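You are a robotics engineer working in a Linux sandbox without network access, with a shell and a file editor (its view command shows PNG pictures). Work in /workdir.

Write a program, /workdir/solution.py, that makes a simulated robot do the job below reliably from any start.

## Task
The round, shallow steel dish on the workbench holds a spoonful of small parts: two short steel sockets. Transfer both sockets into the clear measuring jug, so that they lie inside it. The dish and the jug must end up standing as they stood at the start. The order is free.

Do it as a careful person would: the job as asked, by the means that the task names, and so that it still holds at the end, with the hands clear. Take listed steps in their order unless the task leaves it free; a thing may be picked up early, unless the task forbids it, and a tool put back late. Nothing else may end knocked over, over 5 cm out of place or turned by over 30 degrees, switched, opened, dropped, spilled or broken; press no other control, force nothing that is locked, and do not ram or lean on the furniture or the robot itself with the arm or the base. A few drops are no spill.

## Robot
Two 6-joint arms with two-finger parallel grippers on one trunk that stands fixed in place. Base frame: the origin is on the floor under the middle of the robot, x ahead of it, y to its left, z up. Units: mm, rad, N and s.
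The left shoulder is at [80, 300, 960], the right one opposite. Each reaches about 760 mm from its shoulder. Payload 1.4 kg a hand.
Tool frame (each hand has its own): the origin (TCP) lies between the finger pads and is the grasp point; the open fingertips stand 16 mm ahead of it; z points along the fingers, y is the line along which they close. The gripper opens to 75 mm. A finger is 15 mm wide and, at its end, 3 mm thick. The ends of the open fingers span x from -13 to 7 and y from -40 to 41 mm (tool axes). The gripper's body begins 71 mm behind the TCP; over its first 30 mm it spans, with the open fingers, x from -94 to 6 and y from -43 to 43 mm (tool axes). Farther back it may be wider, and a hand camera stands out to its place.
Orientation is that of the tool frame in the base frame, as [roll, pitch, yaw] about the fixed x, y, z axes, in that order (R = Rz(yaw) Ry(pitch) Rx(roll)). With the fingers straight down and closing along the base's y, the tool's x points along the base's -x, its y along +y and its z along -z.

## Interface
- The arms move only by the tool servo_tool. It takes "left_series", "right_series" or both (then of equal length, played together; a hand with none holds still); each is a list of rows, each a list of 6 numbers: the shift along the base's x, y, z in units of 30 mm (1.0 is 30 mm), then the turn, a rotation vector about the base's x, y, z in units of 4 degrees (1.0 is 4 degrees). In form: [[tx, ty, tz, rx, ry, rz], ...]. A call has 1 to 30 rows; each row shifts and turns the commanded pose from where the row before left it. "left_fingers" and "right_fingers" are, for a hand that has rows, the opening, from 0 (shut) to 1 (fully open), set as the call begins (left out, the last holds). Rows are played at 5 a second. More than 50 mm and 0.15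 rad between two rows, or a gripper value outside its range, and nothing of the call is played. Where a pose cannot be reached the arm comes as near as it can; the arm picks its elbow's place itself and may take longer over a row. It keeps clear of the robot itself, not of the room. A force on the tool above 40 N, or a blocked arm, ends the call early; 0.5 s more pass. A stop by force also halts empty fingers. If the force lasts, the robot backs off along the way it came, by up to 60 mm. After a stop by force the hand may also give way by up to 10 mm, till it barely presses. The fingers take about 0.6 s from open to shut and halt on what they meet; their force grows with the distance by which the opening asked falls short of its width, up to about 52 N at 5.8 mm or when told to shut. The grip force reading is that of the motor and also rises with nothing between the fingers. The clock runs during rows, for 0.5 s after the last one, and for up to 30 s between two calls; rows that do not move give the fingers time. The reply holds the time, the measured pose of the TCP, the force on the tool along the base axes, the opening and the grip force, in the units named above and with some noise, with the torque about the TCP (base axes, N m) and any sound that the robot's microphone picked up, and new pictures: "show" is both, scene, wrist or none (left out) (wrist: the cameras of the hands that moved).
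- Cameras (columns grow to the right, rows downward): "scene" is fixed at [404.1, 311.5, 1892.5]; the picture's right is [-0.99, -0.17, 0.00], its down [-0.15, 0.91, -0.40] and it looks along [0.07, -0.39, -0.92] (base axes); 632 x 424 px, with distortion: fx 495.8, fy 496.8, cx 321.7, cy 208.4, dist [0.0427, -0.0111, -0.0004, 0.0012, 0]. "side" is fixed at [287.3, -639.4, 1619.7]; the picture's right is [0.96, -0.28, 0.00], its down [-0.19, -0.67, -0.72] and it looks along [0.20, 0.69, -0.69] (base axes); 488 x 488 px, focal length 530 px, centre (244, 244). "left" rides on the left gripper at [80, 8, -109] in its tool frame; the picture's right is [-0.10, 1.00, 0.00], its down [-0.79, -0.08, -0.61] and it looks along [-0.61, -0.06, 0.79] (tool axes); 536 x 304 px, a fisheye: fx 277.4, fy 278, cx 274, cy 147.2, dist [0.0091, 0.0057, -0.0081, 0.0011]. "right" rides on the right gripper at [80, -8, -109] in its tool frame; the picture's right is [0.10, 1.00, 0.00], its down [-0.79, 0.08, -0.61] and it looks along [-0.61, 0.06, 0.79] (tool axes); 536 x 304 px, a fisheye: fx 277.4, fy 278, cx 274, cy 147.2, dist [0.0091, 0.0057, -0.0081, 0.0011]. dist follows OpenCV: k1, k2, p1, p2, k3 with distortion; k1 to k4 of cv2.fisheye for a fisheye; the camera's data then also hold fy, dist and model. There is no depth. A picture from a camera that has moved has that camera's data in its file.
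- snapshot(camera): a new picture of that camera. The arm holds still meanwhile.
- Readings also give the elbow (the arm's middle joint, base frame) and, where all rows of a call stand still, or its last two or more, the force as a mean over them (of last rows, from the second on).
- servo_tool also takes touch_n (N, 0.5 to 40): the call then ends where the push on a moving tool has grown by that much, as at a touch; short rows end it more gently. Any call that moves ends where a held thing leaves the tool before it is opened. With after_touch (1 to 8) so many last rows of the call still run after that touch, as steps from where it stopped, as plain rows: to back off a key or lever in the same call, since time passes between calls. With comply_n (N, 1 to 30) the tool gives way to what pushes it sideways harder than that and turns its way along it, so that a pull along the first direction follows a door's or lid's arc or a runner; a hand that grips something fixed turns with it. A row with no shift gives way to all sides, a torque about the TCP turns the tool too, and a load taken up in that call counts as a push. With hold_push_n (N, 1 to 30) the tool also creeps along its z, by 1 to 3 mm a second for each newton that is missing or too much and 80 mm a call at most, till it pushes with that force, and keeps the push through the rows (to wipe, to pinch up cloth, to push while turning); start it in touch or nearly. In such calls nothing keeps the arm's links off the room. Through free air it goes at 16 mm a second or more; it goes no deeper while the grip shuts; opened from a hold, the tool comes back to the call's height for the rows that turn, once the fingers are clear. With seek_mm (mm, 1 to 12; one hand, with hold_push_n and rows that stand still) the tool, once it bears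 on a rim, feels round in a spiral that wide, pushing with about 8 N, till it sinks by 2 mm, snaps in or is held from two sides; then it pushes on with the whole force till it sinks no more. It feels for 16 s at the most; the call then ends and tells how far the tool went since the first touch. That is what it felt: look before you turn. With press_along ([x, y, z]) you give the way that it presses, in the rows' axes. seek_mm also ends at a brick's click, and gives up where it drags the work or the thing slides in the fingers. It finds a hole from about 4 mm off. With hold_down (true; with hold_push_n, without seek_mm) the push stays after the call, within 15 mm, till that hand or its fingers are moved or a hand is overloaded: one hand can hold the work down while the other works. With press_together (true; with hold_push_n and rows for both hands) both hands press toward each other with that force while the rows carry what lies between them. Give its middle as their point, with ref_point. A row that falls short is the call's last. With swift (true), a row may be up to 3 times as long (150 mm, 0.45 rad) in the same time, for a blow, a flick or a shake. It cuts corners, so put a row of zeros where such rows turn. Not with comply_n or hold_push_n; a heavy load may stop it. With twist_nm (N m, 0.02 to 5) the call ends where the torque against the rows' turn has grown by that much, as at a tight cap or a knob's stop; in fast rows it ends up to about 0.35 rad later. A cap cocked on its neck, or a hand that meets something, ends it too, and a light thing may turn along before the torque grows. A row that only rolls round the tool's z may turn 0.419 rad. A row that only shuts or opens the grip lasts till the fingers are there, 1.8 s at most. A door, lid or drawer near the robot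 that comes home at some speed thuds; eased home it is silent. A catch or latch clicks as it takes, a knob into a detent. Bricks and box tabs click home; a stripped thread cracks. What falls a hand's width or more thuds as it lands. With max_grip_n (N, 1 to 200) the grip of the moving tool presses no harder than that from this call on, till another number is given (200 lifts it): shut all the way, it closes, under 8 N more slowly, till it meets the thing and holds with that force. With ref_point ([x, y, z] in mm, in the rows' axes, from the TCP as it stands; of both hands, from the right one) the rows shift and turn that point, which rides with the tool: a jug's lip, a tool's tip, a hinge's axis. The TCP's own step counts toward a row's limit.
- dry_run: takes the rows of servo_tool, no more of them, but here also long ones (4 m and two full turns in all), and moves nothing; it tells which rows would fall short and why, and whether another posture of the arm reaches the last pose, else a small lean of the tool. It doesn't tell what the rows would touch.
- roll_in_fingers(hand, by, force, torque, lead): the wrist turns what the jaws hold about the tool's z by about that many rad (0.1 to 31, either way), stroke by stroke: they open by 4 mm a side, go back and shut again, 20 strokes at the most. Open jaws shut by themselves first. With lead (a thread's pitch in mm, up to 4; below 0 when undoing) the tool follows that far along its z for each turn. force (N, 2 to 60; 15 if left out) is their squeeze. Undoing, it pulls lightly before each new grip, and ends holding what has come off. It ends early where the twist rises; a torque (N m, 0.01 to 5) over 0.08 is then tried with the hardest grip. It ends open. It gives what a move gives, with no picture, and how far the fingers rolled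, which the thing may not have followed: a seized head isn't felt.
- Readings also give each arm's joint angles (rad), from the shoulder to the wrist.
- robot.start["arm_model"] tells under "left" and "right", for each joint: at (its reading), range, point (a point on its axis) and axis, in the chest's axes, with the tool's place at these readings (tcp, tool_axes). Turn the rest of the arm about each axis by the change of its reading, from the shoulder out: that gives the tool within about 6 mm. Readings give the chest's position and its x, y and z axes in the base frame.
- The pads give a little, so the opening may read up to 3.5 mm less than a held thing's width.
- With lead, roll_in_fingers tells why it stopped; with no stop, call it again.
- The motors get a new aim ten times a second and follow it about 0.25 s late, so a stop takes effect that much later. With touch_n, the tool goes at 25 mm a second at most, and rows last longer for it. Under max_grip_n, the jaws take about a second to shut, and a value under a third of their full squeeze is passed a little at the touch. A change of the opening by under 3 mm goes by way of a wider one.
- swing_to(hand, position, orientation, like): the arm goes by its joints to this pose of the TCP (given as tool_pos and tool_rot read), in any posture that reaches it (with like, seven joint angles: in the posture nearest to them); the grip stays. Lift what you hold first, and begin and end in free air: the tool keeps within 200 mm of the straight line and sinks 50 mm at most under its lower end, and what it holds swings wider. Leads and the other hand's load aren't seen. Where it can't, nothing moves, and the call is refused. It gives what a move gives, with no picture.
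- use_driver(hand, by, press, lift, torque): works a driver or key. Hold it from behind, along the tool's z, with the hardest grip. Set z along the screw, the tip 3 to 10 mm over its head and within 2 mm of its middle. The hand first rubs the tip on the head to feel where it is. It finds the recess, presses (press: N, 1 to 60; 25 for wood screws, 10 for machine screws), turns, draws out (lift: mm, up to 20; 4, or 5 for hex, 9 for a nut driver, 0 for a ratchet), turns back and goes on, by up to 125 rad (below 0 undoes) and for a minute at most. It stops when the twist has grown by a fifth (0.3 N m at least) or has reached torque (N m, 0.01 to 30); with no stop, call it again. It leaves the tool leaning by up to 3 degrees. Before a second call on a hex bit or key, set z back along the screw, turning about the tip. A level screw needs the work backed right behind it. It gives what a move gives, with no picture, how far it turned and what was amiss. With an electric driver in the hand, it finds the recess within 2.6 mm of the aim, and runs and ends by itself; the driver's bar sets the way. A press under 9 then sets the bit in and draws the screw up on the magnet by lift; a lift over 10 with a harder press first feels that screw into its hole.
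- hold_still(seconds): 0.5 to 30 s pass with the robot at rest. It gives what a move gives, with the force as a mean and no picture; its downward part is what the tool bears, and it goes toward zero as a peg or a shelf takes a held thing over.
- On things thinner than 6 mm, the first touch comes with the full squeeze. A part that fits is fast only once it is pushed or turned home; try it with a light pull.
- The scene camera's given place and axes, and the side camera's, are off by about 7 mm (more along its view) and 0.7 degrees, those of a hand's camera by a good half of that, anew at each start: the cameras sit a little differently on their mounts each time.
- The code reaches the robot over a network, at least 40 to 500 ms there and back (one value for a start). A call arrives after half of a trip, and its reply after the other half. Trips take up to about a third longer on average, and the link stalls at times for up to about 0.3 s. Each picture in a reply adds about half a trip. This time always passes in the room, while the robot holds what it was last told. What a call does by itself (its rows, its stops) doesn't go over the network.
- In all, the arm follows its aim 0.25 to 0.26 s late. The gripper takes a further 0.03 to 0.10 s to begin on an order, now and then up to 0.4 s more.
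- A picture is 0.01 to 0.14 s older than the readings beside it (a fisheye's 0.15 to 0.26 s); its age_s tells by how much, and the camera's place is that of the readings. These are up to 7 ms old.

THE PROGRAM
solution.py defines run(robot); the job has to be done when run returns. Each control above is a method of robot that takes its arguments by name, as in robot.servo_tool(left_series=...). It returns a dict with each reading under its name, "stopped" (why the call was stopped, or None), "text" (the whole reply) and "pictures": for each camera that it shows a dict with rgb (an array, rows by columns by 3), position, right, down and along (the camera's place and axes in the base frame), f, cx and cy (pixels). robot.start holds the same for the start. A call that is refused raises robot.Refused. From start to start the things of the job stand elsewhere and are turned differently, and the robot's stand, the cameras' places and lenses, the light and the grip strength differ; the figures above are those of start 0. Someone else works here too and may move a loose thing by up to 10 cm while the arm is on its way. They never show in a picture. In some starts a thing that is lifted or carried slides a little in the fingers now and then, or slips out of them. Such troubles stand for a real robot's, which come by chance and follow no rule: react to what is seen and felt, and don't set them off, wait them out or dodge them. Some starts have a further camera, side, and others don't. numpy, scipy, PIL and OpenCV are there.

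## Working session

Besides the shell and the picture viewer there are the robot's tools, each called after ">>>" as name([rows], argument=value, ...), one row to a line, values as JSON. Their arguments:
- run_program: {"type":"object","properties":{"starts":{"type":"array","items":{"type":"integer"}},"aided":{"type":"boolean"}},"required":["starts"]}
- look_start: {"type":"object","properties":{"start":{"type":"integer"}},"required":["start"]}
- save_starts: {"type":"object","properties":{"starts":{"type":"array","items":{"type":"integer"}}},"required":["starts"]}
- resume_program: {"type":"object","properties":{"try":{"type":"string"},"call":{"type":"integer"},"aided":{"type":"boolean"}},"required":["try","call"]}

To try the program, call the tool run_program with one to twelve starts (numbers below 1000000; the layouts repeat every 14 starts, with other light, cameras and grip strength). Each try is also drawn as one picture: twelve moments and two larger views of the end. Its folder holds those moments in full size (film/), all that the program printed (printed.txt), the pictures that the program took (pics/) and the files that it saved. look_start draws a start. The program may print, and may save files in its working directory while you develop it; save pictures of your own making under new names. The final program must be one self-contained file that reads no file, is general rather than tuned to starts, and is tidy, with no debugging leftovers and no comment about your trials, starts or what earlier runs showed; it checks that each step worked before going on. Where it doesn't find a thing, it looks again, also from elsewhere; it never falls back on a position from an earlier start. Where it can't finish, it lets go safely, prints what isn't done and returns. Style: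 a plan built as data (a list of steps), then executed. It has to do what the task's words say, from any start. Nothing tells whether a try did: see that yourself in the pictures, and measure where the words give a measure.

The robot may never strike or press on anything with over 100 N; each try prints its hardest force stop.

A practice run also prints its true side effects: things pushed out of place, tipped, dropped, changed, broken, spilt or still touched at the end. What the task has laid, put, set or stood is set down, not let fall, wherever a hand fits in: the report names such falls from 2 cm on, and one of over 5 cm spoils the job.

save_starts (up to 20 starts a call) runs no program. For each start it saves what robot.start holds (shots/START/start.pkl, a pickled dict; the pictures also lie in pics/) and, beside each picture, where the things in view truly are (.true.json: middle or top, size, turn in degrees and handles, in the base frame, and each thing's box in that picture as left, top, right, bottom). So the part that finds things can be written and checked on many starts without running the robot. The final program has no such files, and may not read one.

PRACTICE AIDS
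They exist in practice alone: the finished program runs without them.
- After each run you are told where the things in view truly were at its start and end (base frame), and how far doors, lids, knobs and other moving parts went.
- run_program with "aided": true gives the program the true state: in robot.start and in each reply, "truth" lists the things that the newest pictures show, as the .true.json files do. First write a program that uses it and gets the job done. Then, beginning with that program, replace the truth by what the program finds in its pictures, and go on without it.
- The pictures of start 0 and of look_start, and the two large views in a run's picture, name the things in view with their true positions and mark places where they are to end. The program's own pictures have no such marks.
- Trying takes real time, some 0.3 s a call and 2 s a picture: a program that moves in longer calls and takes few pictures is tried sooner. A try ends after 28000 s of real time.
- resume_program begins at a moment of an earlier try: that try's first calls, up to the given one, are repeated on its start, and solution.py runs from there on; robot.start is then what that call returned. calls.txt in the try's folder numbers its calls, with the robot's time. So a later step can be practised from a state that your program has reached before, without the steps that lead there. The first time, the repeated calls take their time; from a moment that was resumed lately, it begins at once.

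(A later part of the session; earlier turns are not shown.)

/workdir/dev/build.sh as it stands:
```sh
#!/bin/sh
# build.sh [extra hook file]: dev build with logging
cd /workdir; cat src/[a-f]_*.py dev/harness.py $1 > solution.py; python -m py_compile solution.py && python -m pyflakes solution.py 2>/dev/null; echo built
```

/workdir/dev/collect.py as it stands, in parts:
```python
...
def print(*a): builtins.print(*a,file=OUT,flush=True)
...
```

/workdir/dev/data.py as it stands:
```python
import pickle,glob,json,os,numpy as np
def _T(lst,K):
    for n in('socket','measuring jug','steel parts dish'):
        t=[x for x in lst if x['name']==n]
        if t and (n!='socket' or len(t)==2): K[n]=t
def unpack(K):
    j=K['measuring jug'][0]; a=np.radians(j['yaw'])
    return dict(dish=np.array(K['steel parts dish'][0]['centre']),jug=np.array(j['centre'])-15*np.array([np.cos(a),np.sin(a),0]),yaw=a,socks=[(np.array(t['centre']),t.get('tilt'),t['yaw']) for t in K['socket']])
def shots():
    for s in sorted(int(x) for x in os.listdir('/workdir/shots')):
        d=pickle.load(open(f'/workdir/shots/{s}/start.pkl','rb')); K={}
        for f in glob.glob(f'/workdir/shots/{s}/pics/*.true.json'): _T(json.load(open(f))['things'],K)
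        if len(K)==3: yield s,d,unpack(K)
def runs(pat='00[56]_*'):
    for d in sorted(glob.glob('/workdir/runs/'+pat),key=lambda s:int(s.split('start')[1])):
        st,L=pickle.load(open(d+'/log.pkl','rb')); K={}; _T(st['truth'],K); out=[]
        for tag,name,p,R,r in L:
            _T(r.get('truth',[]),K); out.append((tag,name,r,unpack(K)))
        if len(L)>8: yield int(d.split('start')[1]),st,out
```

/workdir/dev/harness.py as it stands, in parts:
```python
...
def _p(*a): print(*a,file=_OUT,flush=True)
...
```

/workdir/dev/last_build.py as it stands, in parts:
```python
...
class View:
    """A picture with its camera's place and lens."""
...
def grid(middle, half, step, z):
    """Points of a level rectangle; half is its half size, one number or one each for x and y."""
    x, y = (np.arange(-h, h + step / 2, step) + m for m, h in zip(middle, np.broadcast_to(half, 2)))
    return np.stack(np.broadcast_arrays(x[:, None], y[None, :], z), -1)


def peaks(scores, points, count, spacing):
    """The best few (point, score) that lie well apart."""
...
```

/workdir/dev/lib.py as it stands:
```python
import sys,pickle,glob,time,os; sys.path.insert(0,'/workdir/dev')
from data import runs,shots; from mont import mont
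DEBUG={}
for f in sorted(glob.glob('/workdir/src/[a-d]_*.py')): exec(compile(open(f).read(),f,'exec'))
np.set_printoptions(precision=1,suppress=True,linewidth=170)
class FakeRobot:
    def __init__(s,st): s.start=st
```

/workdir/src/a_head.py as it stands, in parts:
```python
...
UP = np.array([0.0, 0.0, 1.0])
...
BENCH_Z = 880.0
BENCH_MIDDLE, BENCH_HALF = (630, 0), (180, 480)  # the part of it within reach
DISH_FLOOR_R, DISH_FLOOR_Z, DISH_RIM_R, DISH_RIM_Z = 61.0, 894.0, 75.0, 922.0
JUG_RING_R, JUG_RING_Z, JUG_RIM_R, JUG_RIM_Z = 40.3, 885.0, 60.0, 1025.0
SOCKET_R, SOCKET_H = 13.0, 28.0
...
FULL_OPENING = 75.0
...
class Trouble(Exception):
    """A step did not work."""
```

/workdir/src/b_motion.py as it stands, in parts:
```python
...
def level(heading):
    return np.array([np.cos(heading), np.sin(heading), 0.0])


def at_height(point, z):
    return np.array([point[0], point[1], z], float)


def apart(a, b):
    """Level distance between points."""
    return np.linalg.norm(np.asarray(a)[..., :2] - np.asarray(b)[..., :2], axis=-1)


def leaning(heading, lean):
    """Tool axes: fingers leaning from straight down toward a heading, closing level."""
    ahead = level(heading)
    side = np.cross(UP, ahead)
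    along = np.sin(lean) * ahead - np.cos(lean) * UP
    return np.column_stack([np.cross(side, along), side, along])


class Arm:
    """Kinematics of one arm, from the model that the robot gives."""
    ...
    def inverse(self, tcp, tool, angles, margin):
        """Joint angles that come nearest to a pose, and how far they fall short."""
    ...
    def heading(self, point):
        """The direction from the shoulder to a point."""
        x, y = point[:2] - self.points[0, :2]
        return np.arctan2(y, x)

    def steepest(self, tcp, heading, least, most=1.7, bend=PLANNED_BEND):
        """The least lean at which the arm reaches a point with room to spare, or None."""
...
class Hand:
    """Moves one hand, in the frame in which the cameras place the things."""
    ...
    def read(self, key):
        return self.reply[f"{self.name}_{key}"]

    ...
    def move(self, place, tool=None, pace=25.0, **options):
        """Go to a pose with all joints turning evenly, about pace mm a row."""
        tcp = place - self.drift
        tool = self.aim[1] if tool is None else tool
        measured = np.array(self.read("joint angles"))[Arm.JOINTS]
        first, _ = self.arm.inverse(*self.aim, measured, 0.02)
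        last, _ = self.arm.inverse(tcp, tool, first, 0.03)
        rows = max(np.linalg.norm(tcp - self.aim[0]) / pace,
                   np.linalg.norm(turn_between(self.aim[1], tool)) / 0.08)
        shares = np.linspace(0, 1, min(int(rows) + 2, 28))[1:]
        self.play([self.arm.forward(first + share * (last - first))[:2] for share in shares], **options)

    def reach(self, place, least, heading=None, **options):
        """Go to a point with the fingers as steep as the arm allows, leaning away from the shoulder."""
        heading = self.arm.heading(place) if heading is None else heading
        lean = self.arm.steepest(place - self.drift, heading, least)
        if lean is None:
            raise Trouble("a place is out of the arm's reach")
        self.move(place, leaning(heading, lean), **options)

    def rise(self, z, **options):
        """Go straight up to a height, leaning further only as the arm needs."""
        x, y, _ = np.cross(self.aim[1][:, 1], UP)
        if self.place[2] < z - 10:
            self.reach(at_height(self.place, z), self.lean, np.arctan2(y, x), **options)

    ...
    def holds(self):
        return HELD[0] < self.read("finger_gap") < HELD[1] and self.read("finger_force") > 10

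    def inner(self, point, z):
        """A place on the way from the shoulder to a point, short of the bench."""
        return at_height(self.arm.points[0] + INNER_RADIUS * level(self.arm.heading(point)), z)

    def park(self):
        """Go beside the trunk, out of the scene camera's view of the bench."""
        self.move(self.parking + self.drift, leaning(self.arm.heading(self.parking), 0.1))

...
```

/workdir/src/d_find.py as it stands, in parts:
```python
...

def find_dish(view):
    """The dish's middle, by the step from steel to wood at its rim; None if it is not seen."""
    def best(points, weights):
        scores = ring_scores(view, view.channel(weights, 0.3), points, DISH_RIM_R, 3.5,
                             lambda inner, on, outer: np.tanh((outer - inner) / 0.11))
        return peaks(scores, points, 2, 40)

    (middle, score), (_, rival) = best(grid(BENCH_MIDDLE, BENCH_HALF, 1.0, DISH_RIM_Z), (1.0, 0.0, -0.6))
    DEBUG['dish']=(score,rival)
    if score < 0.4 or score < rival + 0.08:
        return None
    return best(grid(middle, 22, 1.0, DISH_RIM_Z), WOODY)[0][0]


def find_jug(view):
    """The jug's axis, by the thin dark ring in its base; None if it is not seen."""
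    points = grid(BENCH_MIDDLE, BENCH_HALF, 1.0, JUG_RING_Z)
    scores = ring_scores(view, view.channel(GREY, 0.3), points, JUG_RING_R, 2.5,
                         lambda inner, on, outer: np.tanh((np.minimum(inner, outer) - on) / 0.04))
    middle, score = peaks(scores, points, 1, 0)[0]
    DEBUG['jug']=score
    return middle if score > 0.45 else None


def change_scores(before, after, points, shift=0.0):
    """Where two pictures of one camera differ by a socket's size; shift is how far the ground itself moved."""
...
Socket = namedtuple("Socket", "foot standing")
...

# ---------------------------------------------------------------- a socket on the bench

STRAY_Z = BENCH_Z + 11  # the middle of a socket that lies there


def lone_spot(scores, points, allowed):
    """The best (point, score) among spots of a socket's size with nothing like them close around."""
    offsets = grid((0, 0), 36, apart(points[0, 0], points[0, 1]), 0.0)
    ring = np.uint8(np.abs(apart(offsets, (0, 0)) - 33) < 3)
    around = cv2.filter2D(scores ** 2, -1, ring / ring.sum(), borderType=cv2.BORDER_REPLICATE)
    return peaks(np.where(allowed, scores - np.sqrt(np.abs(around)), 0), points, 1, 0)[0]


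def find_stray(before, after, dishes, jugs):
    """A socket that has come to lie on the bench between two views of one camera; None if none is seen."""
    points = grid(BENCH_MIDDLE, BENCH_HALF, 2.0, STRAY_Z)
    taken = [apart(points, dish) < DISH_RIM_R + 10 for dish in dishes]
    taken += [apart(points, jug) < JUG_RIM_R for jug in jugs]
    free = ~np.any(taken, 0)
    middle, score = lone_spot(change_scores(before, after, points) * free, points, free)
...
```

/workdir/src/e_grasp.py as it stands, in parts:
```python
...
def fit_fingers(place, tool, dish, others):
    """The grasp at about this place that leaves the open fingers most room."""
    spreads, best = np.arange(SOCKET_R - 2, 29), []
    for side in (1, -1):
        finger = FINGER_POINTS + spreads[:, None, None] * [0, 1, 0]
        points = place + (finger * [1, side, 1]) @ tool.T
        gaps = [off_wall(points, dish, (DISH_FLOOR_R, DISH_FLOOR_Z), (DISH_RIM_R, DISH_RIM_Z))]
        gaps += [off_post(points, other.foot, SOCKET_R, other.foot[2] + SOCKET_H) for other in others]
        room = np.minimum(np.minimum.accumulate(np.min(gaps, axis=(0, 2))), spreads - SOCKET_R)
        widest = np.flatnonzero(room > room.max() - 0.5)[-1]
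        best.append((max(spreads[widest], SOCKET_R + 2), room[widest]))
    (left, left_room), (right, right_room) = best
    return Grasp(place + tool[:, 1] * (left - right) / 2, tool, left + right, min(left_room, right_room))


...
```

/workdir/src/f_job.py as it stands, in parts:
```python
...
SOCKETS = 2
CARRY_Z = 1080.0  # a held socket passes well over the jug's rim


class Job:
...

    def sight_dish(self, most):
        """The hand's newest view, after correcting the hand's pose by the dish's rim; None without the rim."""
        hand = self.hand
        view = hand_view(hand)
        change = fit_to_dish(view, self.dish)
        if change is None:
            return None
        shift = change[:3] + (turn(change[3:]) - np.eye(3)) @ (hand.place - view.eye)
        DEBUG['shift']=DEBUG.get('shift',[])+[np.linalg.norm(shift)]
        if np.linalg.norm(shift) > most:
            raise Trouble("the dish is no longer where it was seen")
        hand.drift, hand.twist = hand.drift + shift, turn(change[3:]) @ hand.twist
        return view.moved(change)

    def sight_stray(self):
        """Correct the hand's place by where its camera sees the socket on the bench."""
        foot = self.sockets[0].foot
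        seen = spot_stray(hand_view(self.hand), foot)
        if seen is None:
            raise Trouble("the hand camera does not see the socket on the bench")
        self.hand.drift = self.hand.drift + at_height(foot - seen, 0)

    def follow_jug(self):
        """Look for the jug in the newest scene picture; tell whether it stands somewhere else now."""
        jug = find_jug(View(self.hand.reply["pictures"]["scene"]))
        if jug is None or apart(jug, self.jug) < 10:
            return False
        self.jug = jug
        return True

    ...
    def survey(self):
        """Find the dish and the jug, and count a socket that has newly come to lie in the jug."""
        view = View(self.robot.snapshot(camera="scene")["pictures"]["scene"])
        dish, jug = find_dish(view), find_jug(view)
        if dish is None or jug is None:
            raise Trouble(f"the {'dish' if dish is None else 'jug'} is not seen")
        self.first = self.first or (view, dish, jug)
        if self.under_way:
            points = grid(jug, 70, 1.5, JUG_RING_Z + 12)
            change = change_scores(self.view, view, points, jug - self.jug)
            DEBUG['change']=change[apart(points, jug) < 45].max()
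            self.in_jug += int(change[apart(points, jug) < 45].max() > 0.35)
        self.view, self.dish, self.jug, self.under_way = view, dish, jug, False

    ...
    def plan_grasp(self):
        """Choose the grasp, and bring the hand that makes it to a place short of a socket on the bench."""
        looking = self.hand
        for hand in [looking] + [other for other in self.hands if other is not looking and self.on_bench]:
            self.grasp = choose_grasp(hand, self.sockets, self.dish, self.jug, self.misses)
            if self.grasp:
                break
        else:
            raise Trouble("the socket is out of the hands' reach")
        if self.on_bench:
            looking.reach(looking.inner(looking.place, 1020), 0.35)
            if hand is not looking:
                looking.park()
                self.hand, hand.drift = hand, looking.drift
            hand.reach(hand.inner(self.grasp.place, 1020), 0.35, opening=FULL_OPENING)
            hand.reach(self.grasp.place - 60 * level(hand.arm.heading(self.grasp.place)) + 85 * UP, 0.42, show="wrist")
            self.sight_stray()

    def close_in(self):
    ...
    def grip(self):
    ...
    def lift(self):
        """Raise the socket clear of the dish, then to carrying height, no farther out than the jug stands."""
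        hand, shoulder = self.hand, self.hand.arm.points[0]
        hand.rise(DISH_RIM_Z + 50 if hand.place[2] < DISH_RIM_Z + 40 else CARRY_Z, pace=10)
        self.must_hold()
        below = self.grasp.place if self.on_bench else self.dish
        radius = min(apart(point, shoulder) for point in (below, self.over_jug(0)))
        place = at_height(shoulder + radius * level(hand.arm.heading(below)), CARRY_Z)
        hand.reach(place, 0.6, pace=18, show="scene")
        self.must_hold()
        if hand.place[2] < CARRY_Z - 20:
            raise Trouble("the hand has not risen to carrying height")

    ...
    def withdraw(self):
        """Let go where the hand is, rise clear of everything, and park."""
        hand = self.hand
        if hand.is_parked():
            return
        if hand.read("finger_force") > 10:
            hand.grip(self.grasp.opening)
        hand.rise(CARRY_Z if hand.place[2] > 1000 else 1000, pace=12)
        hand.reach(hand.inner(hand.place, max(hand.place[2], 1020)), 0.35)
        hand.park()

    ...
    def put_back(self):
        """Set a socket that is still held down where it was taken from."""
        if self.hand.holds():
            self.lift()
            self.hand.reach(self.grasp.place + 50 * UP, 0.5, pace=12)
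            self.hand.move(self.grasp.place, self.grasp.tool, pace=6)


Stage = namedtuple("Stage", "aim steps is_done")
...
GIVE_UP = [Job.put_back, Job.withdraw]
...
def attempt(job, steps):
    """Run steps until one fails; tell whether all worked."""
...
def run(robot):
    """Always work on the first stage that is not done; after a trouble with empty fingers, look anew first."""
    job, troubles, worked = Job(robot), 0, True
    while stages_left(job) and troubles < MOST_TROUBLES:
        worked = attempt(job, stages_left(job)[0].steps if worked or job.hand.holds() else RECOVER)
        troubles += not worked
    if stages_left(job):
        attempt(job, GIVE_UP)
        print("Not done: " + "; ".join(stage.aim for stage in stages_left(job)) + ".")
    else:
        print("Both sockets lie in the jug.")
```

View /workdir/dev/c.png

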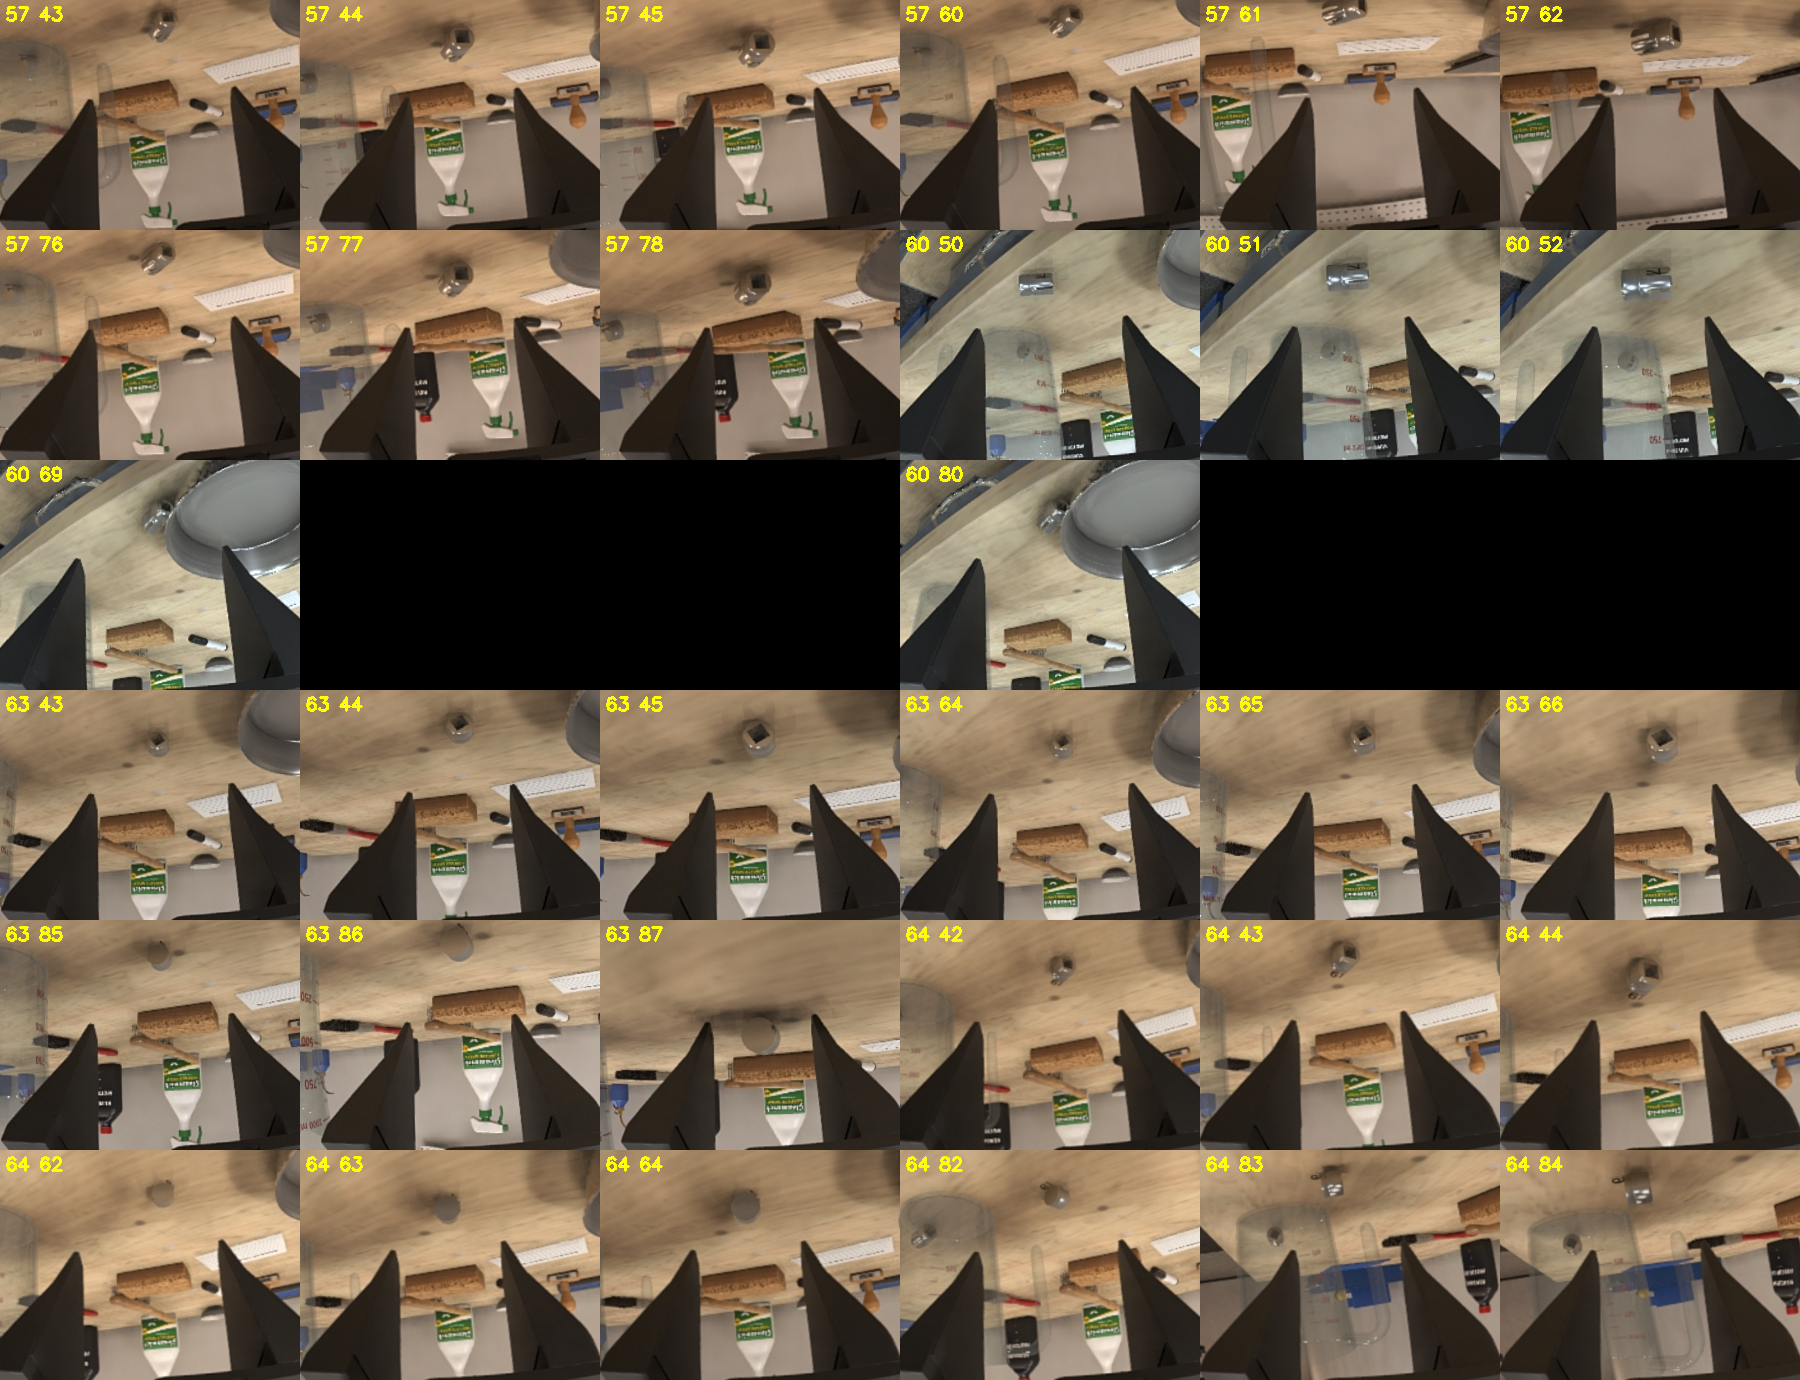

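```bash
cd /workdir; grep -l "left the tool" runs/*/trace.txt runs/*/printed.txt 2>/dev/null; cat > dev/b2.py <<'E'
import sys; sys.path.insert(0,'/workdir/dev')
from lib import *
R={'scene':[], 'side':[]}
for s,d,T in shots():
    for cam in R:
        if cam in d['pictures']:
            v=View(d['pictures'][cam]); DEBUG.clear()
            a,b=find_dish(v),find_jug(v)
            R[cam].append((s,DEBUG['dish'][0],DEBUG['dish'][1],-1 if a is None else apart(a,T['dish']),DEBUG['jug'],-1 if b is None else apart(b,T['jug'])))
np.set_printoptions(precision=2)
for cam in R:
    A=np.array(R[cam]); print(cam,len(A)); print(np.percentile(A,[0,5,25,50,75,95,100],axis=0)); print('none',(A[:,3]<0).sum(),(A[:,5]<0).sum())
E
time python dev/b2.py
```

```text
runs/010_start20/trace.txt
runs/010_start21/trace.txt
runs/010_start27/trace.txt
runs/016_start60/trace.txt
runs/002_start3/printed.txt
runs/016_start60/printed.txt
scene 80
[[ 0.    0.54  0.24  1.41  0.61  0.62]
 [ 3.95  0.75  0.3   2.83  0.91  2.62]
 [19.75  0.86  0.35  6.71  0.96  6.94]
 [39.5   0.91  0.37 10.15  0.99  9.9 ]
 [59.25  0.94  0.4  15.74  1.   14.91]
 [75.05  0.96  0.45 24.21  1.   23.66]
 [79.    0.97  0.47 25.5   1.   24.99]]
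none 0 0
side 80
[[ 0.    0.49  0.29  0.    0.01 -1.  ]
 [ 3.95  0.54  0.31  1.41  0.1  -1.  ]
 [19.75  0.67  0.35  4.    0.63  3.92]
 [39.5   0.76  0.41  7.14  0.83  6.17]
 [59.25  0.85  0.49 11.4   0.98 10.19]
 [75.05  0.93  0.55 21.45  1.   14.15]
 [79.    0.97  0.58 47.01  1.   19.2 ]]
none 0 8
real	1m5.549s
user	0m57.059s
sys	0m10.361s
```

```bash
cd /workdir; for s in 20 21 27; do echo == $s; grep -B4 -A3 "left the tool" runs/010_start$s/trace.txt | cut -c1-260 | head -24; done
```

```text
== 20
lookB 67.8 [618.7 126.6 961.7] trail [ -2.    1.  -11.3] F [0.1, 0.1, -1.8] gap 50.2 None None [([617.0, 167.0, 905.0], 90), ([658.0, 114.0, 904.0], 90)]
near 69.5 [641.6 119.6 952.1] trail [-1.1  0.9  2.1] F [-6.8, 2.0, -2.6] gap 50.2 None None [([617.0, 167.0, 905.0], 90), ([658.0, 114.0, 904.0], 90)]
at 71.5 [652.8 114.7 920.6] trail [-2.5  0.4  4.7] F [-5.3, 2.5, -1.5] gap 50.2 None None [([617.0, 167.0, 905.0], 90), ([658.0, 114.0, 904.0], 90)]
shut 73.3 [654.1 114.3 921.2] trail [-1.2 -0.   5.3] F [-2.8, 1.0, -0.2] gap 12.9 None None [([617.0, 167.0, 905.0], 90), ([664.0, 117.0, 905.0], 88)]
lift 75.5 [646.8 116.8 977.2] trail [0. 0. 0.] F [-1.8, 0.9, -0.1] gap 0.1 stopped in row 7 (left hand): the held thing left the tool; the commanded pose is now the measured one None [([617.0, 167.0, 905.0], 90), ([651.0, 118.0, 904.0], 90)]
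lookA 77.5 [538.4 150.3 995.2] trail [ 1.   1.6 -4.8] F [2.4, -0.5, 1.2] gap 75.2 None None [([617.0, 167.0, 905.0], 90), ([651.0, 118.0, 904.0], 90)]
park 81.8 [275.6 450.5 985.4] trail [ 0.6  0.5 -4.6] F [3.7, 1.7, 1.0] gap 75.2 None None [([617.0, 167.0, 905.0], 90), ([651.0, 118.0, 904.0], 90)]
lookA 85.5 [ 467.5  204.3 1018.7] trail [-3.6  2.5 -1.3] F [-5.9, 1.5, -2.5] gap 75.2 None None [([617.0, 167.0, 905.0], 90), ([651.0, 118.0, 904.0], 90)]
== 21
lookB 81.7 [587.2 261.6 977.8] trail [-4.9 -4.8  4.8] F [-6.4, 0.0, -1.4] gap 50.1 None None [([588.0, 235.0, 905.0], 90), ([631.0, 264.0, 904.0], 90)]
near 83.9 [613.7 263.1 954.9] trail [-1.3 -1.9  4.9] F [-6.4, 1.0, -2.7] gap 50.1 None None [([588.0, 235.0, 905.0], 90), ([631.0, 264.0, 904.0], 90)]
at 86.5 [627.8 264.6 924. ] trail [-0.5 -1.6 10.9] F [-0.7, -1.0, 2.5] gap 50.1 None None [([588.0, 236.0, 905.0], 90), ([631.0, 264.0, 904.0], 90)]
shut 88.6 [630.1 264.4 919.8] trail [ 1.8 -1.8  6.7] F [1.9, -1.1, 2.6] gap 32.5 None None [([588.0, 236.0, 905.0], 90), ([633.0, 263.0, 905.0], 90)]
lift 91.3 [615.2 263.9 978.6] trail [0. 0. 0.] F [0.7, -0.4, -0.6] gap 0.0 stopped in row 7 (left hand): the held thing left the tool; the commanded pose is now the measured one None [([588.0, 236.0, 905.0], 90), ([633.0, 257.0, 904.0], 90)]
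lookA 93.5 [525.9 244.  997.6] trail [ 0.2  3.1 -2.4] F [9.0, -0.3, 5.5] gap 74.9 None None [([588.0, 236.0, 905.0], 90), ([633.0, 257.0, 904.0], 90)]
park 98.1 [275.4 452.2 988.3] trail [ 0.4  2.2 -1.7] F [2.6, 2.7, 2.0] gap 74.9 None None [([588.0, 236.0, 905.0], 90), ([633.0, 257.0, 904.0], 90)]
lookA 101.9 [ 436.8  253.4 1020.3] trail [-2.3 -0.6  0.3] F [-2.1, -0.2, -1.9] gap 74.9 None None [([588.0, 236.0, 905.0], 90), ([633.0, 257.0, 904.0], 90)]
== 27
lookB 62.1 [639.7 165.1 968.5] trail [ 1.6  3.  -4.5] F [6.8, -1.7, 1.7] gap 49.9 None None [([676.0, 153.0, 908.0], 0), ([694.0, 215.0, 904.0], 80)]
near 64.2 [660.  160.3 953.2] trail [-0.4  3.6  3.2] F [-8.5, 1.6, -1.9] gap 49.9 None None [([676.0, 153.0, 908.0], 0), ([694.0, 215.0, 904.0], 80)]
at 66.7 [672.8 152.2 923.4] trail [0.3 1.9 8.6] F [-0.9, 0.6, 1.3] gap 49.9 None None [([676.0, 153.0, 908.0], 0), ([694.0, 215.0, 904.0], 80)]
shut 68.9 [676.  150.8 921.5] trail [3.5 0.5 6.7] F [-0.8, 0.1, 0.7] gap 22.1 None None [([679.0, 153.0, 908.0], 0), ([694.0, 215.0, 904.0], 80)]
lift 71.6 [653.8 157.8 953.7] trail [0. 0. 0.] F [-1.2, -0.6, -0.1] gap 0.1 stopped in row 7 (left hand): the held thing left the tool; the commanded pose is now the measured one None [([672.0, 154.0, 908.0], 0), ([694.0, 215.0, 904.0], 80)]
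lookA 74.1 [586.8 187.2 999.8] trail [-1.2 -2.3 -0.2] F [7.7, -1.2, 2.6] gap 74.8 None None [([672.0, 154.0, 908.0], 0), ([694.0, 215.0, 904.0], 80)]
lookB 76.9 [655.  219.  966.9] trail [-0.3 -1.2 -6.1] F [5.1, -1.2, 1.2] gap 50.0 None None [([672.0, 154.0, 908.0], 0), ([694.0, 215.0, 904.0], 80)]
near 79.2 [676.2 216.2 954. ] trail [-1.9 -0.9  4. ] F [-8.0, 0.7, -2.1] gap 50.0 None None [([672.0, 154.0, 908.0], 0), ([694.0, 215.0, 904.0], 80)]
```

```bash
cd /workdir; cp -r src src_v16; python - <<'E'
import re
def sub(path,old,new):
    s=open(path).read(); assert s.count(old)==1,(path,old,s.count(old)); open(path,'w').write(s.replace(old,new))

# finders: optional rough place
p='src/d_find.py'
sub(p,'''def find_dish(view):
    """The dish's middle, by the step from steel to wood at its rim; None if it is not seen."""
''','''def search_area(near, z):
    """The whole bench, or the part of it about a place that another camera gave."""
    return grid(BENCH_MIDDLE, BENCH_HALF, 1.0, z) if near is None else grid(near, 60, 1.0, z)


def find_dish(view, near=None):
    """The dish's middle, by the step from steel to wood at its rim; None if it is not seen."""
''')
sub(p,"best(grid(BENCH_MIDDLE, BENCH_HALF, 1.0, DISH_RIM_Z), (1.0, 0.0, -0.6))","best(search_area(near, DISH_RIM_Z), (1.0, 0.0, -0.6))")
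sub(p,"    if score < 0.4 or score < rival + 0.08:\n","    if score < (max(0.4, rival + 0.08) if near is None else 0.25):\n")
sub(p,"def find_jug(view):","def find_jug(view, near=None):")
sub(p,"points = grid(BENCH_MIDDLE, BENCH_HALF, 1.0, JUG_RING_Z)","points = search_area(near, JUG_RING_Z)")
sub(p,"return middle if score > 0.45 else None","return middle if score > (0.45 if near is None else 0.2) else None")
s=open(p).read()
s=s[:s.index("# ---------------------------------------------------------------- a socket on the bench")]+'''# ---------------------------------------------------------------- a socket on the bench

def find_stray(before, after, dishes, jugs):
    """A socket that has come to lie on the bench between two views of one camera; None if none is seen.

    It shows as a change of a socket's size, with little change close around it.
    """
    points = grid(BENCH_MIDDLE, BENCH_HALF, 2.0, BENCH_Z + 11)
    taken = [apart(points, dish) < DISH_RIM_R + 10 for dish in dishes]
    taken += [apart(points, jug) < JUG_RIM_R for jug in jugs]
    change = change_scores(before, after, points) * ~np.any(taken, 0)
    ring = np.abs(apart(grid((0, 0), 36, 2.0, 0.0), (0, 0)) - 33) < 3
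    around = cv2.filter2D(change ** 2, -1, ring / ring.sum(), borderType=cv2.BORDER_REPLICATE)
    middle, score = peaks(change - np.sqrt(np.abs(around)), points, 1, 0)[0]
    DEBUG['stray']=(middle,score)
    return Socket(at_height(middle, BENCH_Z), False) if score > 0.35 else None


'''
open(p,'w').write(s)

p='src/b_motion.py'
sub(p,'''        last, _ = self.arm.inverse(tcp, tool, first, 0.03)
''','''        last, short = self.arm.inverse(tcp, tool, first, 0.03)
        DEBUG['short']=max(DEBUG.get('short',0),short)
        if short > 15:
            raise Trouble("a pose is out of the arm's reach")
''')

p='src/e_grasp.py'
sub(p,"np.arange(SOCKET_R - 2, 29)","np.arange(SOCKET_R - 2, 35)")

p='src/f_job.py'
s=open(p).read()
a=s.index("    def sight_stray(self):"); b=s.index("    def follow_jug(self):")
s=s[:a]+s[b:]; open(p,'w').write(s)
sub(p,'''    def sight_dish(self, most):''','''    def other_views(self):
        """The bench as the side camera sees it, if there is one, and as each hand does from above."""
        if "side" in self.robot.start["pictures"]:
            yield View(self.robot.snapshot(camera="side")["pictures"]["side"])
        for hand in self.hands:
            hand.move(at_height(hand.parking, LOOKOUT_Z), leaning(0.0, 0.1))
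            hand.move(np.array([400, 0.45 * hand.parking[1], LOOKOUT_Z]), show="wrist")
            view = View(hand.reply["pictures"][hand.name])
            hand.move(at_height(hand.parking, LOOKOUT_Z))
            hand.park()
            yield view

    def locate(self, name, find, view):
        """A thing's place in a scene view; where that is unclear, views from elsewhere narrow the search."""
        place, others = find(view), self.other_views()
        while place is None:
            other = next(others, None)
            if other is None:
                raise Trouble(f"the {name} is not seen")
            near = find(other)
            DEBUG[name+'near']=DEBUG.get(name+'near',[])+[[] if near is None else near]
            place = None if near is None else find(view, near)
        return place

    def sight_dish(self, most):''')
sub(p,'''        dish, jug = find_dish(view), find_jug(view)
        if dish is None or jug is None:
            raise Trouble(f"the {'dish' if dish is None else 'jug'} is not seen")
''','''        dish, jug = self.locate("dish", find_dish, view), self.locate("jug", find_jug, view)
''')
sub(p,"CARRY_Z = 1080.0  # a held socket passes well over the jug's rim\n","CARRY_Z = 1080.0    # a held socket passes well over the jug's rim\nLOOKOUT_Z = 1100.0  # a hand's camera takes in most of the bench\n")
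sub(p,'''            hand.reach(hand.inner(self.grasp.place, 1020), 0.35, opening=FULL_OPENING)
            hand.reach(self.grasp.place - 60 * level(hand.arm.heading(self.grasp.place)) + 85 * UP, 0.42, show="wrist")
            self.sight_stray()
''','''            hand.reach(hand.inner(self.grasp.place, 1020), 0.35)
''')
sub(p,'''            if self.on_bench:
                self.sight_stray()
                continue
''','''            if self.on_bench:
                continue
''')
E
sed -n '/def plan_grasp/,/def grip/p' src/f_job.py
```

```text
    def plan_grasp(self):
        """Choose the grasp, and bring the hand that makes it to a place short of a socket on the bench."""
        looking = self.hand
        for hand in [looking] + [other for other in self.hands if other is not looking and self.on_bench]:
            self.grasp = choose_grasp(hand, self.sockets, self.dish, self.jug, self.misses)
            if self.grasp:
                break
        else:
            raise Trouble("the socket is out of the hands' reach")
        if self.on_bench:
            looking.reach(looking.inner(looking.place, 1020), 0.35)
            if hand is not looking:
                looking.park()
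                self.hand, hand.drift = hand, looking.drift
            hand.reach(hand.inner(self.grasp.place, 1020), 0.35)

    def close_in(self):
        """Come down by stages, each time correcting the hand's pose and checking that nothing has moved."""
        hand, grasp = self.hand, self.grasp
        ahead = np.cross(grasp.tool[:, 1], UP)
        for back, up in ((35, 60), (13, 37)):
            hand.move(grasp.place - back * ahead + up * UP, grasp.tool, pace=12, opening=grasp.opening, show="wrist")
            if self.on_bench:
                continue
            view = self.sight_dish(22) or hand_view(hand)
            for socket in self.sockets:
                if is_gone(view, self.dish, socket) and all(apart(socket.foot, foot) > 7 for foot in self.doubted):
                    self.doubted.append(socket.foot)
                    raise Trouble("a socket is no longer where it was seen")

    def grip(self):
```

```bash
cd /workdir; python - <<'E'
def sub(path,old,new):
    s=open(path).read(); assert s.count(old)==1,(path,old,s.count(old)); open(path,'w').write(s.replace(old,new))
p='src/f_job.py'
s=open(p).read()
a=s.index("    def plan_grasp(self):"); b=s.index("    def grip(self):")
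s=s[:a]+'''    def plan_grasp(self):
        self.grasp = choose_grasp(self.hand, self.sockets, self.dish, self.jug, self.misses)
        if self.grasp is None:
            raise Trouble("the socket is out of the hand's reach")

    def close_in(self):
        pass

'''+s[b:] if 0 else s
sub(p,'''        """Choose the grasp, and bring the hand that makes it to a place short of a socket on the bench."""
        looking = self.hand
        for hand in [looking] + [other for other in self.hands if other is not looking and self.on_bench]:
            self.grasp = choose_grasp(hand, self.sockets, self.dish, self.jug, self.misses)
            if self.grasp:
                break
        else:
            raise Trouble("the socket is out of the hands' reach")
        if self.on_bench:
            looking.reach(looking.inner(looking.place, 1020), 0.35)
            if hand is not looking:
                looking.park()
                self.hand, hand.drift = hand, looking.drift
            hand.reach(hand.inner(self.grasp.place, 1020), 0.35)
''','''        """Choose the grasp; for a socket on the bench, bring a hand that can reach it round to that side."""
        looking = self.hand
        for hand in [looking] + [other for other in self.hands if other is not looking and self.on_bench]:
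            grasp = choose_grasp(hand, self.sockets, self.dish, self.jug, self.misses)
            if grasp and (grasp.room > 2 or not self.on_bench):
                break
        else:
            raise Trouble("the socket is out of the hands' reach")
        self.grasp = grasp
        if self.on_bench:
            self.withdraw()
            self.hand, hand.drift = hand, looking.drift
            hand.reach(hand.inner(grasp.place, 1020), 0.35)
''')
sub(p,'''        hand.rise(DISH_RIM_Z + 50 if hand.place[2] < DISH_RIM_Z + 40 else CARRY_Z, pace=10)
''','''        in_dish = hand.place[2] < DISH_RIM_Z + 40 and not self.on_bench
        hand.rise(DISH_RIM_Z + 50 if in_dish else CARRY_Z, pace=10)
''')
sub(p,'''        """Let go where the hand is, rise clear of everything, and park."""''','''        """Open fingers that are shut on no socket, rise clear of everything, and park."""''')
sub(p,'''        if hand.read("finger_force") > 10:
''','''        if hand.read("finger_force") > 10 and not hand.holds():
''')
sub(p,'''            self.hand.move(self.grasp.place, self.grasp.tool, pace=6)
''','''            self.hand.move(self.grasp.place, self.grasp.tool, pace=6)
            self.hand.grip(self.grasp.opening)
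''')
sub(p,'''        attempt(job, GIVE_UP)
''','''        for step in GIVE_UP:
            attempt(job, [step])
''')
E
cat > dev/hook_bench.py <<'E'

_N=[0]; _rng=np.random.default_rng(int(_t.time()))
_cg=choose_grasp
def choose_grasp(hand,sockets,dish,jug,misses):
    if _N[0]==3 and hand.name=='left' and sockets[0].foot[2]<890 and _cg(Hand(hand.robot,'right'),sockets,dish,jug,misses): return None
    return _cg(hand,sockets,dish,jug,misses)
def HOOK(job,name):
    h=job.hand
    if name=='carry' and _N[0]<3 and h.holds() and job.in_jug==1:
        _N[0]+=1
        for _ in range(500):
            a=_rng.uniform(0.35,0.6); p=at_height((1-a)*job.dish+a*job.jug+[_rng.uniform(-40,20),0,0],935)
            s=[Socket(at_height(p,BENCH_Z),False)]
            if p[0]>545 and apart(p,job.dish)>115 and apart(p,job.jug)>125 and _cg(h,s,job.dish,job.jug,0): break
        else: return
        h.reach(at_height(p,CARRY_Z),0.7,pace=18); h.reach(p,0.7,pace=12); h.grip(40); h.rise(CARRY_Z,pace=12); _p('STAGED drop at',p)
        raise Trouble('staged drop')
E
cat > dev/hook_blind.py <<'E'

def _blind(f):
    def g(view,near=None):
        if near is None and not view.fisheye and view.dist.any(): 
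            t=f(view); _p('   true',f.__name__,t); return None
        if near is None and not view.fisheye and _NOSIDE[0]: return None
        if view.fisheye: cv2.imwrite('lookout%d.png'%len(_LOG),view.rgb[...,::-1].astype(np.uint8))
        return f(view,near)
    return g
find_dish=_blind(find_dish); find_jug=_blind(find_jug); _NOSIDE=[True]
def HOOK(job,name):
    if name=='confirm': _NOSIDE[0]=job.in_jug==1
E
sh dev/build.sh dev/hook_blind.py
```

```text
built
```

>>> run_program(starts=[65,66,67,68], aided=true)

```text
start 65: the program ran to its end; ended at 23 s after 32 calls; force stops 0; side effects: none; picture: runs/017_start65/film.png
truly, at the start (base frame, mm): socket middle [610.0, 192.0, 908.0], turned -180.0 degrees; measuring jug middle [612.0, -13.0, 952.0], turned 20.0 degrees; socket middle [610.0, 242.0, 908.0], turned -180.0 degrees; steel parts dish middle [620.0, 217.0, 901.0], turned 180.0 degrees; vernier caliper middle [645.0, 500.0, 882.0], turned -90.0 degrees; caliper slide middle [655.0, 566.0, 884.0], slid to 20.0 (shut 0.0, open 150.0); parts scale tare button middle [840.0, 315.0, 899.0], slid to -0.0 (shut 0.0, open 2.0); middle workbench drawer middle [745.0, -50.0, 755.0], slid to 0.0 (shut 0.0, open 565.0)
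truly, at the end (base frame, mm): socket middle [610.0, 192.0, 908.0], turned -180.0 degrees; measuring jug middle [612.0, -13.0, 952.0], turned 20.0 degrees; socket middle [610.0, 242.0, 908.0], turned -180.0 degrees; vernier caliper middle [645.0, 500.0, 882.0], turned -90.0 degrees; caliper slide middle [655.0, 566.0, 884.0], slid to 20.0 (shut 0.0, open 150.0); steel parts dish middle [620.0, 217.0, 901.0], turned 180.0 degrees
truly, parts that move: caliper slide slides from 0 (shut) to 150 (open) mm: 20 at the start, 20 to 20 on the way, 20 at the end; parts scale tare button slides from 0 (shut) to 2 (open) mm: -0 at the start, -0 to -0 on the way, -0 at the end; middle workbench drawer slides from 0 (shut) to 565 (open) mm: 0 at the start, 0 to 0 on the way, 0 at the end
survey: a pose is out of the arm's reach
survey: a pose is out of the arm's reach
survey: a pose is out of the arm's reach
survey: a pose is out of the arm's reach
survey: a pose is out of the arm's reach
survey: a pose is out of the arm's reach
survey: a pose is out of the arm's reach
survey: a pose is out of the arm's reach
survey: a pose is out of the arm's reach
survey: a pose is out of the arm's reach
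survey: a pose is out of the arm's reach
survey: a pose is out of the arm's reach
survey: a pose is out of the arm's reach
survey: a pose is out of the arm's reach
Not done: find the dish and the jug; pick up the first socket; put the first socket into the jug; pick up the second socket; put the second socket into the jug.

start 66: the program ran to its end; ended at 20 s after 32 calls; force stops 0; side effects: none; picture: runs/017_start66/film.png
truly, at the start (base frame, mm): socket middle [640.0, 95.0, 908.0], turned -180.0 degrees; measuring jug middle [616.0, -163.0, 952.0], turned 102.0 degrees; socket middle [640.0, 145.0, 908.0], turned -180.0 degrees; vernier caliper middle [645.0, 450.0, 882.0], turned -90.0 degrees; steel parts dish middle [650.0, 120.0, 901.0], turned 180.0 degrees; caliper slide middle [655.0, 516.0, 884.0], slid to 20.0 (shut 0.0, open 150.0); middle workbench drawer middle [745.0, -100.0, 755.0], slid to 0.0 (shut 0.0, open 565.0); left workbench drawer middle [745.0, 505.0, 755.0], slid to 0.0 (shut 0.0, open 565.0); parts scale tare button middle [840.0, 265.0, 899.0], slid to -0.0 (shut 0.0, open 2.0)
truly, at the end (base frame, mm): socket middle [640.0, 95.0, 908.0], turned -180.0 degrees; measuring jug middle [616.0, -163.0, 952.0], turned 102.0 degrees; socket middle [640.0, 145.0, 908.0], turned -180.0 degrees; caliper slide middle [655.0, 516.0, 884.0], slid to 20.0 (shut 0.0, open 150.0); vernier caliper middle [645.0, 450.0, 882.0], turned -90.0 degrees
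truly, parts that move: caliper slide slides from 0 (shut) to 150 (open) mm: 20 at the start, 20 to 20 on the way, 20 at the end; middle workbench drawer slides from 0 (shut) to 565 (open) mm: 0 at the start, 0 to 0 on the way, 0 at the end; left workbench drawer slides from 0 (shut) to 565 (open) mm: 0 at the start, 0 to 0 on the way, 0 at the end; parts scale tare button slides from 0 (shut) to 2 (open) mm: -0 at the start, -0 to -0 on the way, -0 at the end
survey: a pose is out of the arm's reach
survey: a pose is out of the arm's reach
survey: a pose is out of the arm's reach
survey: a pose is out of the arm's reach
survey: a pose is out of the arm's reach
survey: a pose is out of the arm's reach
survey: a pose is out of the arm's reach
survey: a pose is out of the arm's reach
survey: a pose is out of the arm's reach
survey: a pose is out of the arm's reach
survey: a pose is out of the arm's reach
survey: a pose is out of the arm's reach
survey: a pose is out of the arm's reach
survey: a pose is out of the arm's reach
Not done: find the dish and the jug; pick up the first socket; put the first socket into the jug; pick up the second socket; put the second socket into the jug.

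start 67: the program ran to its end; ended at 21 s after 32 calls; force stops 0; side effects: none; picture: runs/017_start67/film.png
truly, at the start (base frame, mm): socket middle [610.0, 186.0, 908.0], turned -180.0 degrees; measuring jug middle [565.0, -49.0, 952.0], turned 18.0 degrees; socket middle [610.0, 236.0, 908.0], turned -180.0 degrees; steel parts dish middle [620.0, 211.0, 901.0], turned 180.0 degrees; vernier caliper middle [645.0, 500.0, 882.0], turned -90.0 degrees; caliper slide middle [655.0, 566.0, 884.0], slid to 20.0 (shut 0.0, open 150.0); parts scale tare button middle [840.0, 315.0, 899.0], slid to -0.0 (shut 0.0, open 2.0); middle workbench drawer middle [745.0, -50.0, 755.0], slid to 0.0 (shut 0.0, open 565.0)
truly, at the end (base frame, mm): socket middle [610.0, 186.0, 908.0], turned -180.0 degrees; measuring jug middle [565.0, -49.0, 952.0], turned 18.0 degrees; socket middle [610.0, 236.0, 908.0], turned -180.0 degrees; vernier caliper middle [645.0, 500.0, 882.0], turned -90.0 degrees; caliper slide middle [655.0, 566.0, 884.0], slid to 20.0 (shut 0.0, open 150.0); steel parts dish middle [620.0, 211.0, 901.0], turned 180.0 degrees
truly, parts that move: caliper slide slides from 0 (shut) to 150 (open) mm: 20 at the start, 20 to 20 on the way, 20 at the end; parts scale tare button slides from 0 (shut) to 2 (open) mm: -0 at the start, -0 to -0 on the way, -0 at the end; middle workbench drawer slides from 0 (shut) to 565 (open) mm: 0 at the start, 0 to 0 on the way, 0 at the end
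survey: a pose is out of the arm's reach
survey: a pose is out of the arm's reach
survey: a pose is out of the arm's reach
survey: a pose is out of the arm's reach
survey: a pose is out of the arm's reach
survey: a pose is out of the arm's reach
survey: a pose is out of the arm's reach
survey: a pose is out of the arm's reach
survey: a pose is out of the arm's reach
survey: a pose is out of the arm's reach
survey: a pose is out of the arm's reach
survey: a pose is out of the arm's reach
survey: a pose is out of the arm's reach
survey: a pose is out of the arm's reach
Not done: find the dish and the jug; pick up the first socket; put the first socket into the jug; pick up the second socket; put the second socket into the jug.

start 68: the program ran to its end; ended at 17 s after 32 calls; force stops 0; side effects: none; picture: runs/017_start68/film.png
truly, at the start (base frame, mm): socket middle [610.0, 190.0, 908.0], turned -180.0 degrees; measuring jug middle [575.0, -148.0, 952.0], turned -96.0 degrees; socket middle [610.0, 240.0, 908.0], turned -180.0 degrees; steel parts dish middle [620.0, 215.0, 901.0], turned 180.0 degrees; vernier caliper middle [645.0, 600.0, 882.0], turned -90.0 degrees; batch card middle [826.0, 220.0, 881.0], turned -85.0 degrees; middle workbench drawer middle [745.0, 50.0, 755.0], slid to 0.0 (shut 0.0, open 565.0); right workbench drawer middle [745.0, -555.0, 755.0], slid to 0.0 (shut 0.0, open 565.0); caliper slide middle [655.0, 666.0, 884.0], slid to 20.0 (shut 0.0, open 150.0)
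truly, at the end (base frame, mm): socket middle [610.0, 190.0, 908.0], turned -180.0 degrees; measuring jug middle [575.0, -148.0, 952.0], turned -96.0 degrees; socket middle [610.0, 240.0, 908.0], turned -180.0 degrees; steel parts dish middle [620.0, 215.0, 901.0], turned 180.0 degrees; vernier caliper middle [645.0, 600.0, 882.0], turned -90.0 degrees
truly, parts that move: middle workbench drawer slides from 0 (shut) to 565 (open) mm: 0 at the start, 0 to 0 on the way, 0 at the end; right workbench drawer slides from 0 (shut) to 565 (open) mm: 0 at the start, 0 to 0 on the way, 0 at the end; caliper slide slides from 0 (shut) to 150 (open) mm: 20 at the start, 20 to 20 on the way, 20 at the end
survey: a pose is out of the arm's reach
survey: a pose is out of the arm's reach
survey: a pose is out of the arm's reach
survey: a pose is out of the arm's reach
survey: a pose is out of the arm's reach
survey: a pose is out of the arm's reach
survey: a pose is out of the arm's reach
survey: a pose is out of the arm's reach
survey: a pose is out of the arm's reach
survey: a pose is out of the arm's reach
survey: a pose is out of the arm's reach
survey: a pose is out of the arm's reach
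survey: a pose is out of the arm's reach
survey: a pose is out of the arm's reach
Not done: find the dish and the jug; pick up the first socket; put the first socket into the jug; pick up the second socket; put the second socket into the jug.
```

```bash
cd /workdir; cat runs/017_start65/trace.txt | head -12 | cut -c1-200; cat > dev/b3.py <<'E'
import sys; sys.path.insert(0,'/workdir/dev')
from lib import *
st=pickle.load(open('shots/0/start.pkl','rb'))
a=Arm(st,'left'); print(a.range)
for p in [(275,450,1100),(275,450,1060),(400,200,1100),(400,200,1060),(380,150,1060),(400,200,1150),(430,200,1100),(430,200,1060)]:
    p=np.array(p,float); print(p,a.steepest(p,a.heading(p),0.0),a.steepest(p,0.0,0.0))
E
python dev/b3.py
```

```text
   clear_hands r 1.7 at [ 378.  -300.7  949.1] trail [-1.4  0.1 -5.3] lean 1 q4 1.531 F [0.1, 0.5, -2.2] gap 75.1   [([610.0, 192.0, 908.0], 0), ([610.0, 242.0, 908.0], 0)]
   clear_hands r 4.4 at [ 274.4 -451.9  989.9] trail [-0.6 -1.9 -0.1] lean 6 q4 1.73 F [2.2, -0.7, 1.2] gap 75.1   [([610.0, 192.0, 908.0], 0), ([610.0, 242.0, 908.0], 0)]
   clear_hands l 6.2 at [377.7 297.4 948.7] trail [-1.2 -0.  -5.5] lean 1 q4 1.531 F [0.5, -1.1, -1.4] gap 74.9   [([610.0, 192.0, 908.0], 0), ([610.0, 242.0, 908.0], 0)]
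   clear_hands l 9.0 at [277.9 449.6 989.8] trail [ 2.9 -0.4 -0.2] lean 6 q4 1.721 F [2.2, 1.0, 1.0] gap 74.9   [([610.0, 192.0, 908.0], 0), ([610.0, 242.0, 908.0], 0)]
clear_hands {'short': 0.0} drift [0. 0. 0.]
   true find_dish [623. 221. 922.]
TROUBLE survey a pose is out of the arm's reach
survey {'dish': [0.83, 0.25], 'dishnear': [[]], 'short': 94.69} drift [0. 0. 0.]
   dish None jug None in 0
   true find_dish [624. 222. 922.]
TROUBLE survey a pose is out of the arm's reach
survey {'dish': [0.83, 0.25], 'dishnear': [[]], 'short': 94.69} drift [0. 0. 0.]
[[-2.6  3. ]
 [-1.5  2.1]
 [ 0.5  3.1]
 [-1.5  1.5]
 [ 0.   3.1]
 [-2.1  2.1]]
[ 275.  450. 1100.] 0.35000000000000003 0.45500000000000007
[ 275.  450. 1060.] 0.21000000000000002 0.24500000000000002
[ 400.  200. 1100.] 0.385 0.42000000000000004
[ 400.  200. 1060.] 0.24500000000000002 0.28
[ 380.  150. 1060.] 0.24500000000000002 0.28
[ 400.  200. 1150.] 0.56 0.5950000000000001
[ 430.  200. 1100.] 0.42000000000000004 0.42000000000000004
[ 430.  200. 1060.] 0.28 0.31500000000000006
```

```bash
cd /workdir; python - <<'E'
def sub(path,old,new):
    s=open(path).read(); assert s.count(old)==1,(path,old,s.count(old)); open(path,'w').write(s.replace(old,new))
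p='src/f_job.py'
sub(p,'''            hand.move(at_height(hand.parking, LOOKOUT_Z), leaning(0.0, 0.1))
            hand.move(np.array([400, 0.45 * hand.parking[1], LOOKOUT_Z]), show="wrist")
            view = View(hand.reply["pictures"][hand.name])
            hand.move(at_height(hand.parking, LOOKOUT_Z))
            hand.park()
''','''            hand.reach(np.array([400, 0.45 * hand.parking[1], LOOKOUT_Z]), 0.3, 0.0, show="wrist")
            view = View(hand.reply["pictures"][hand.name])
            hand.park()
''')
E
sh dev/build.sh dev/hook_blind.py
```

```text
built
```

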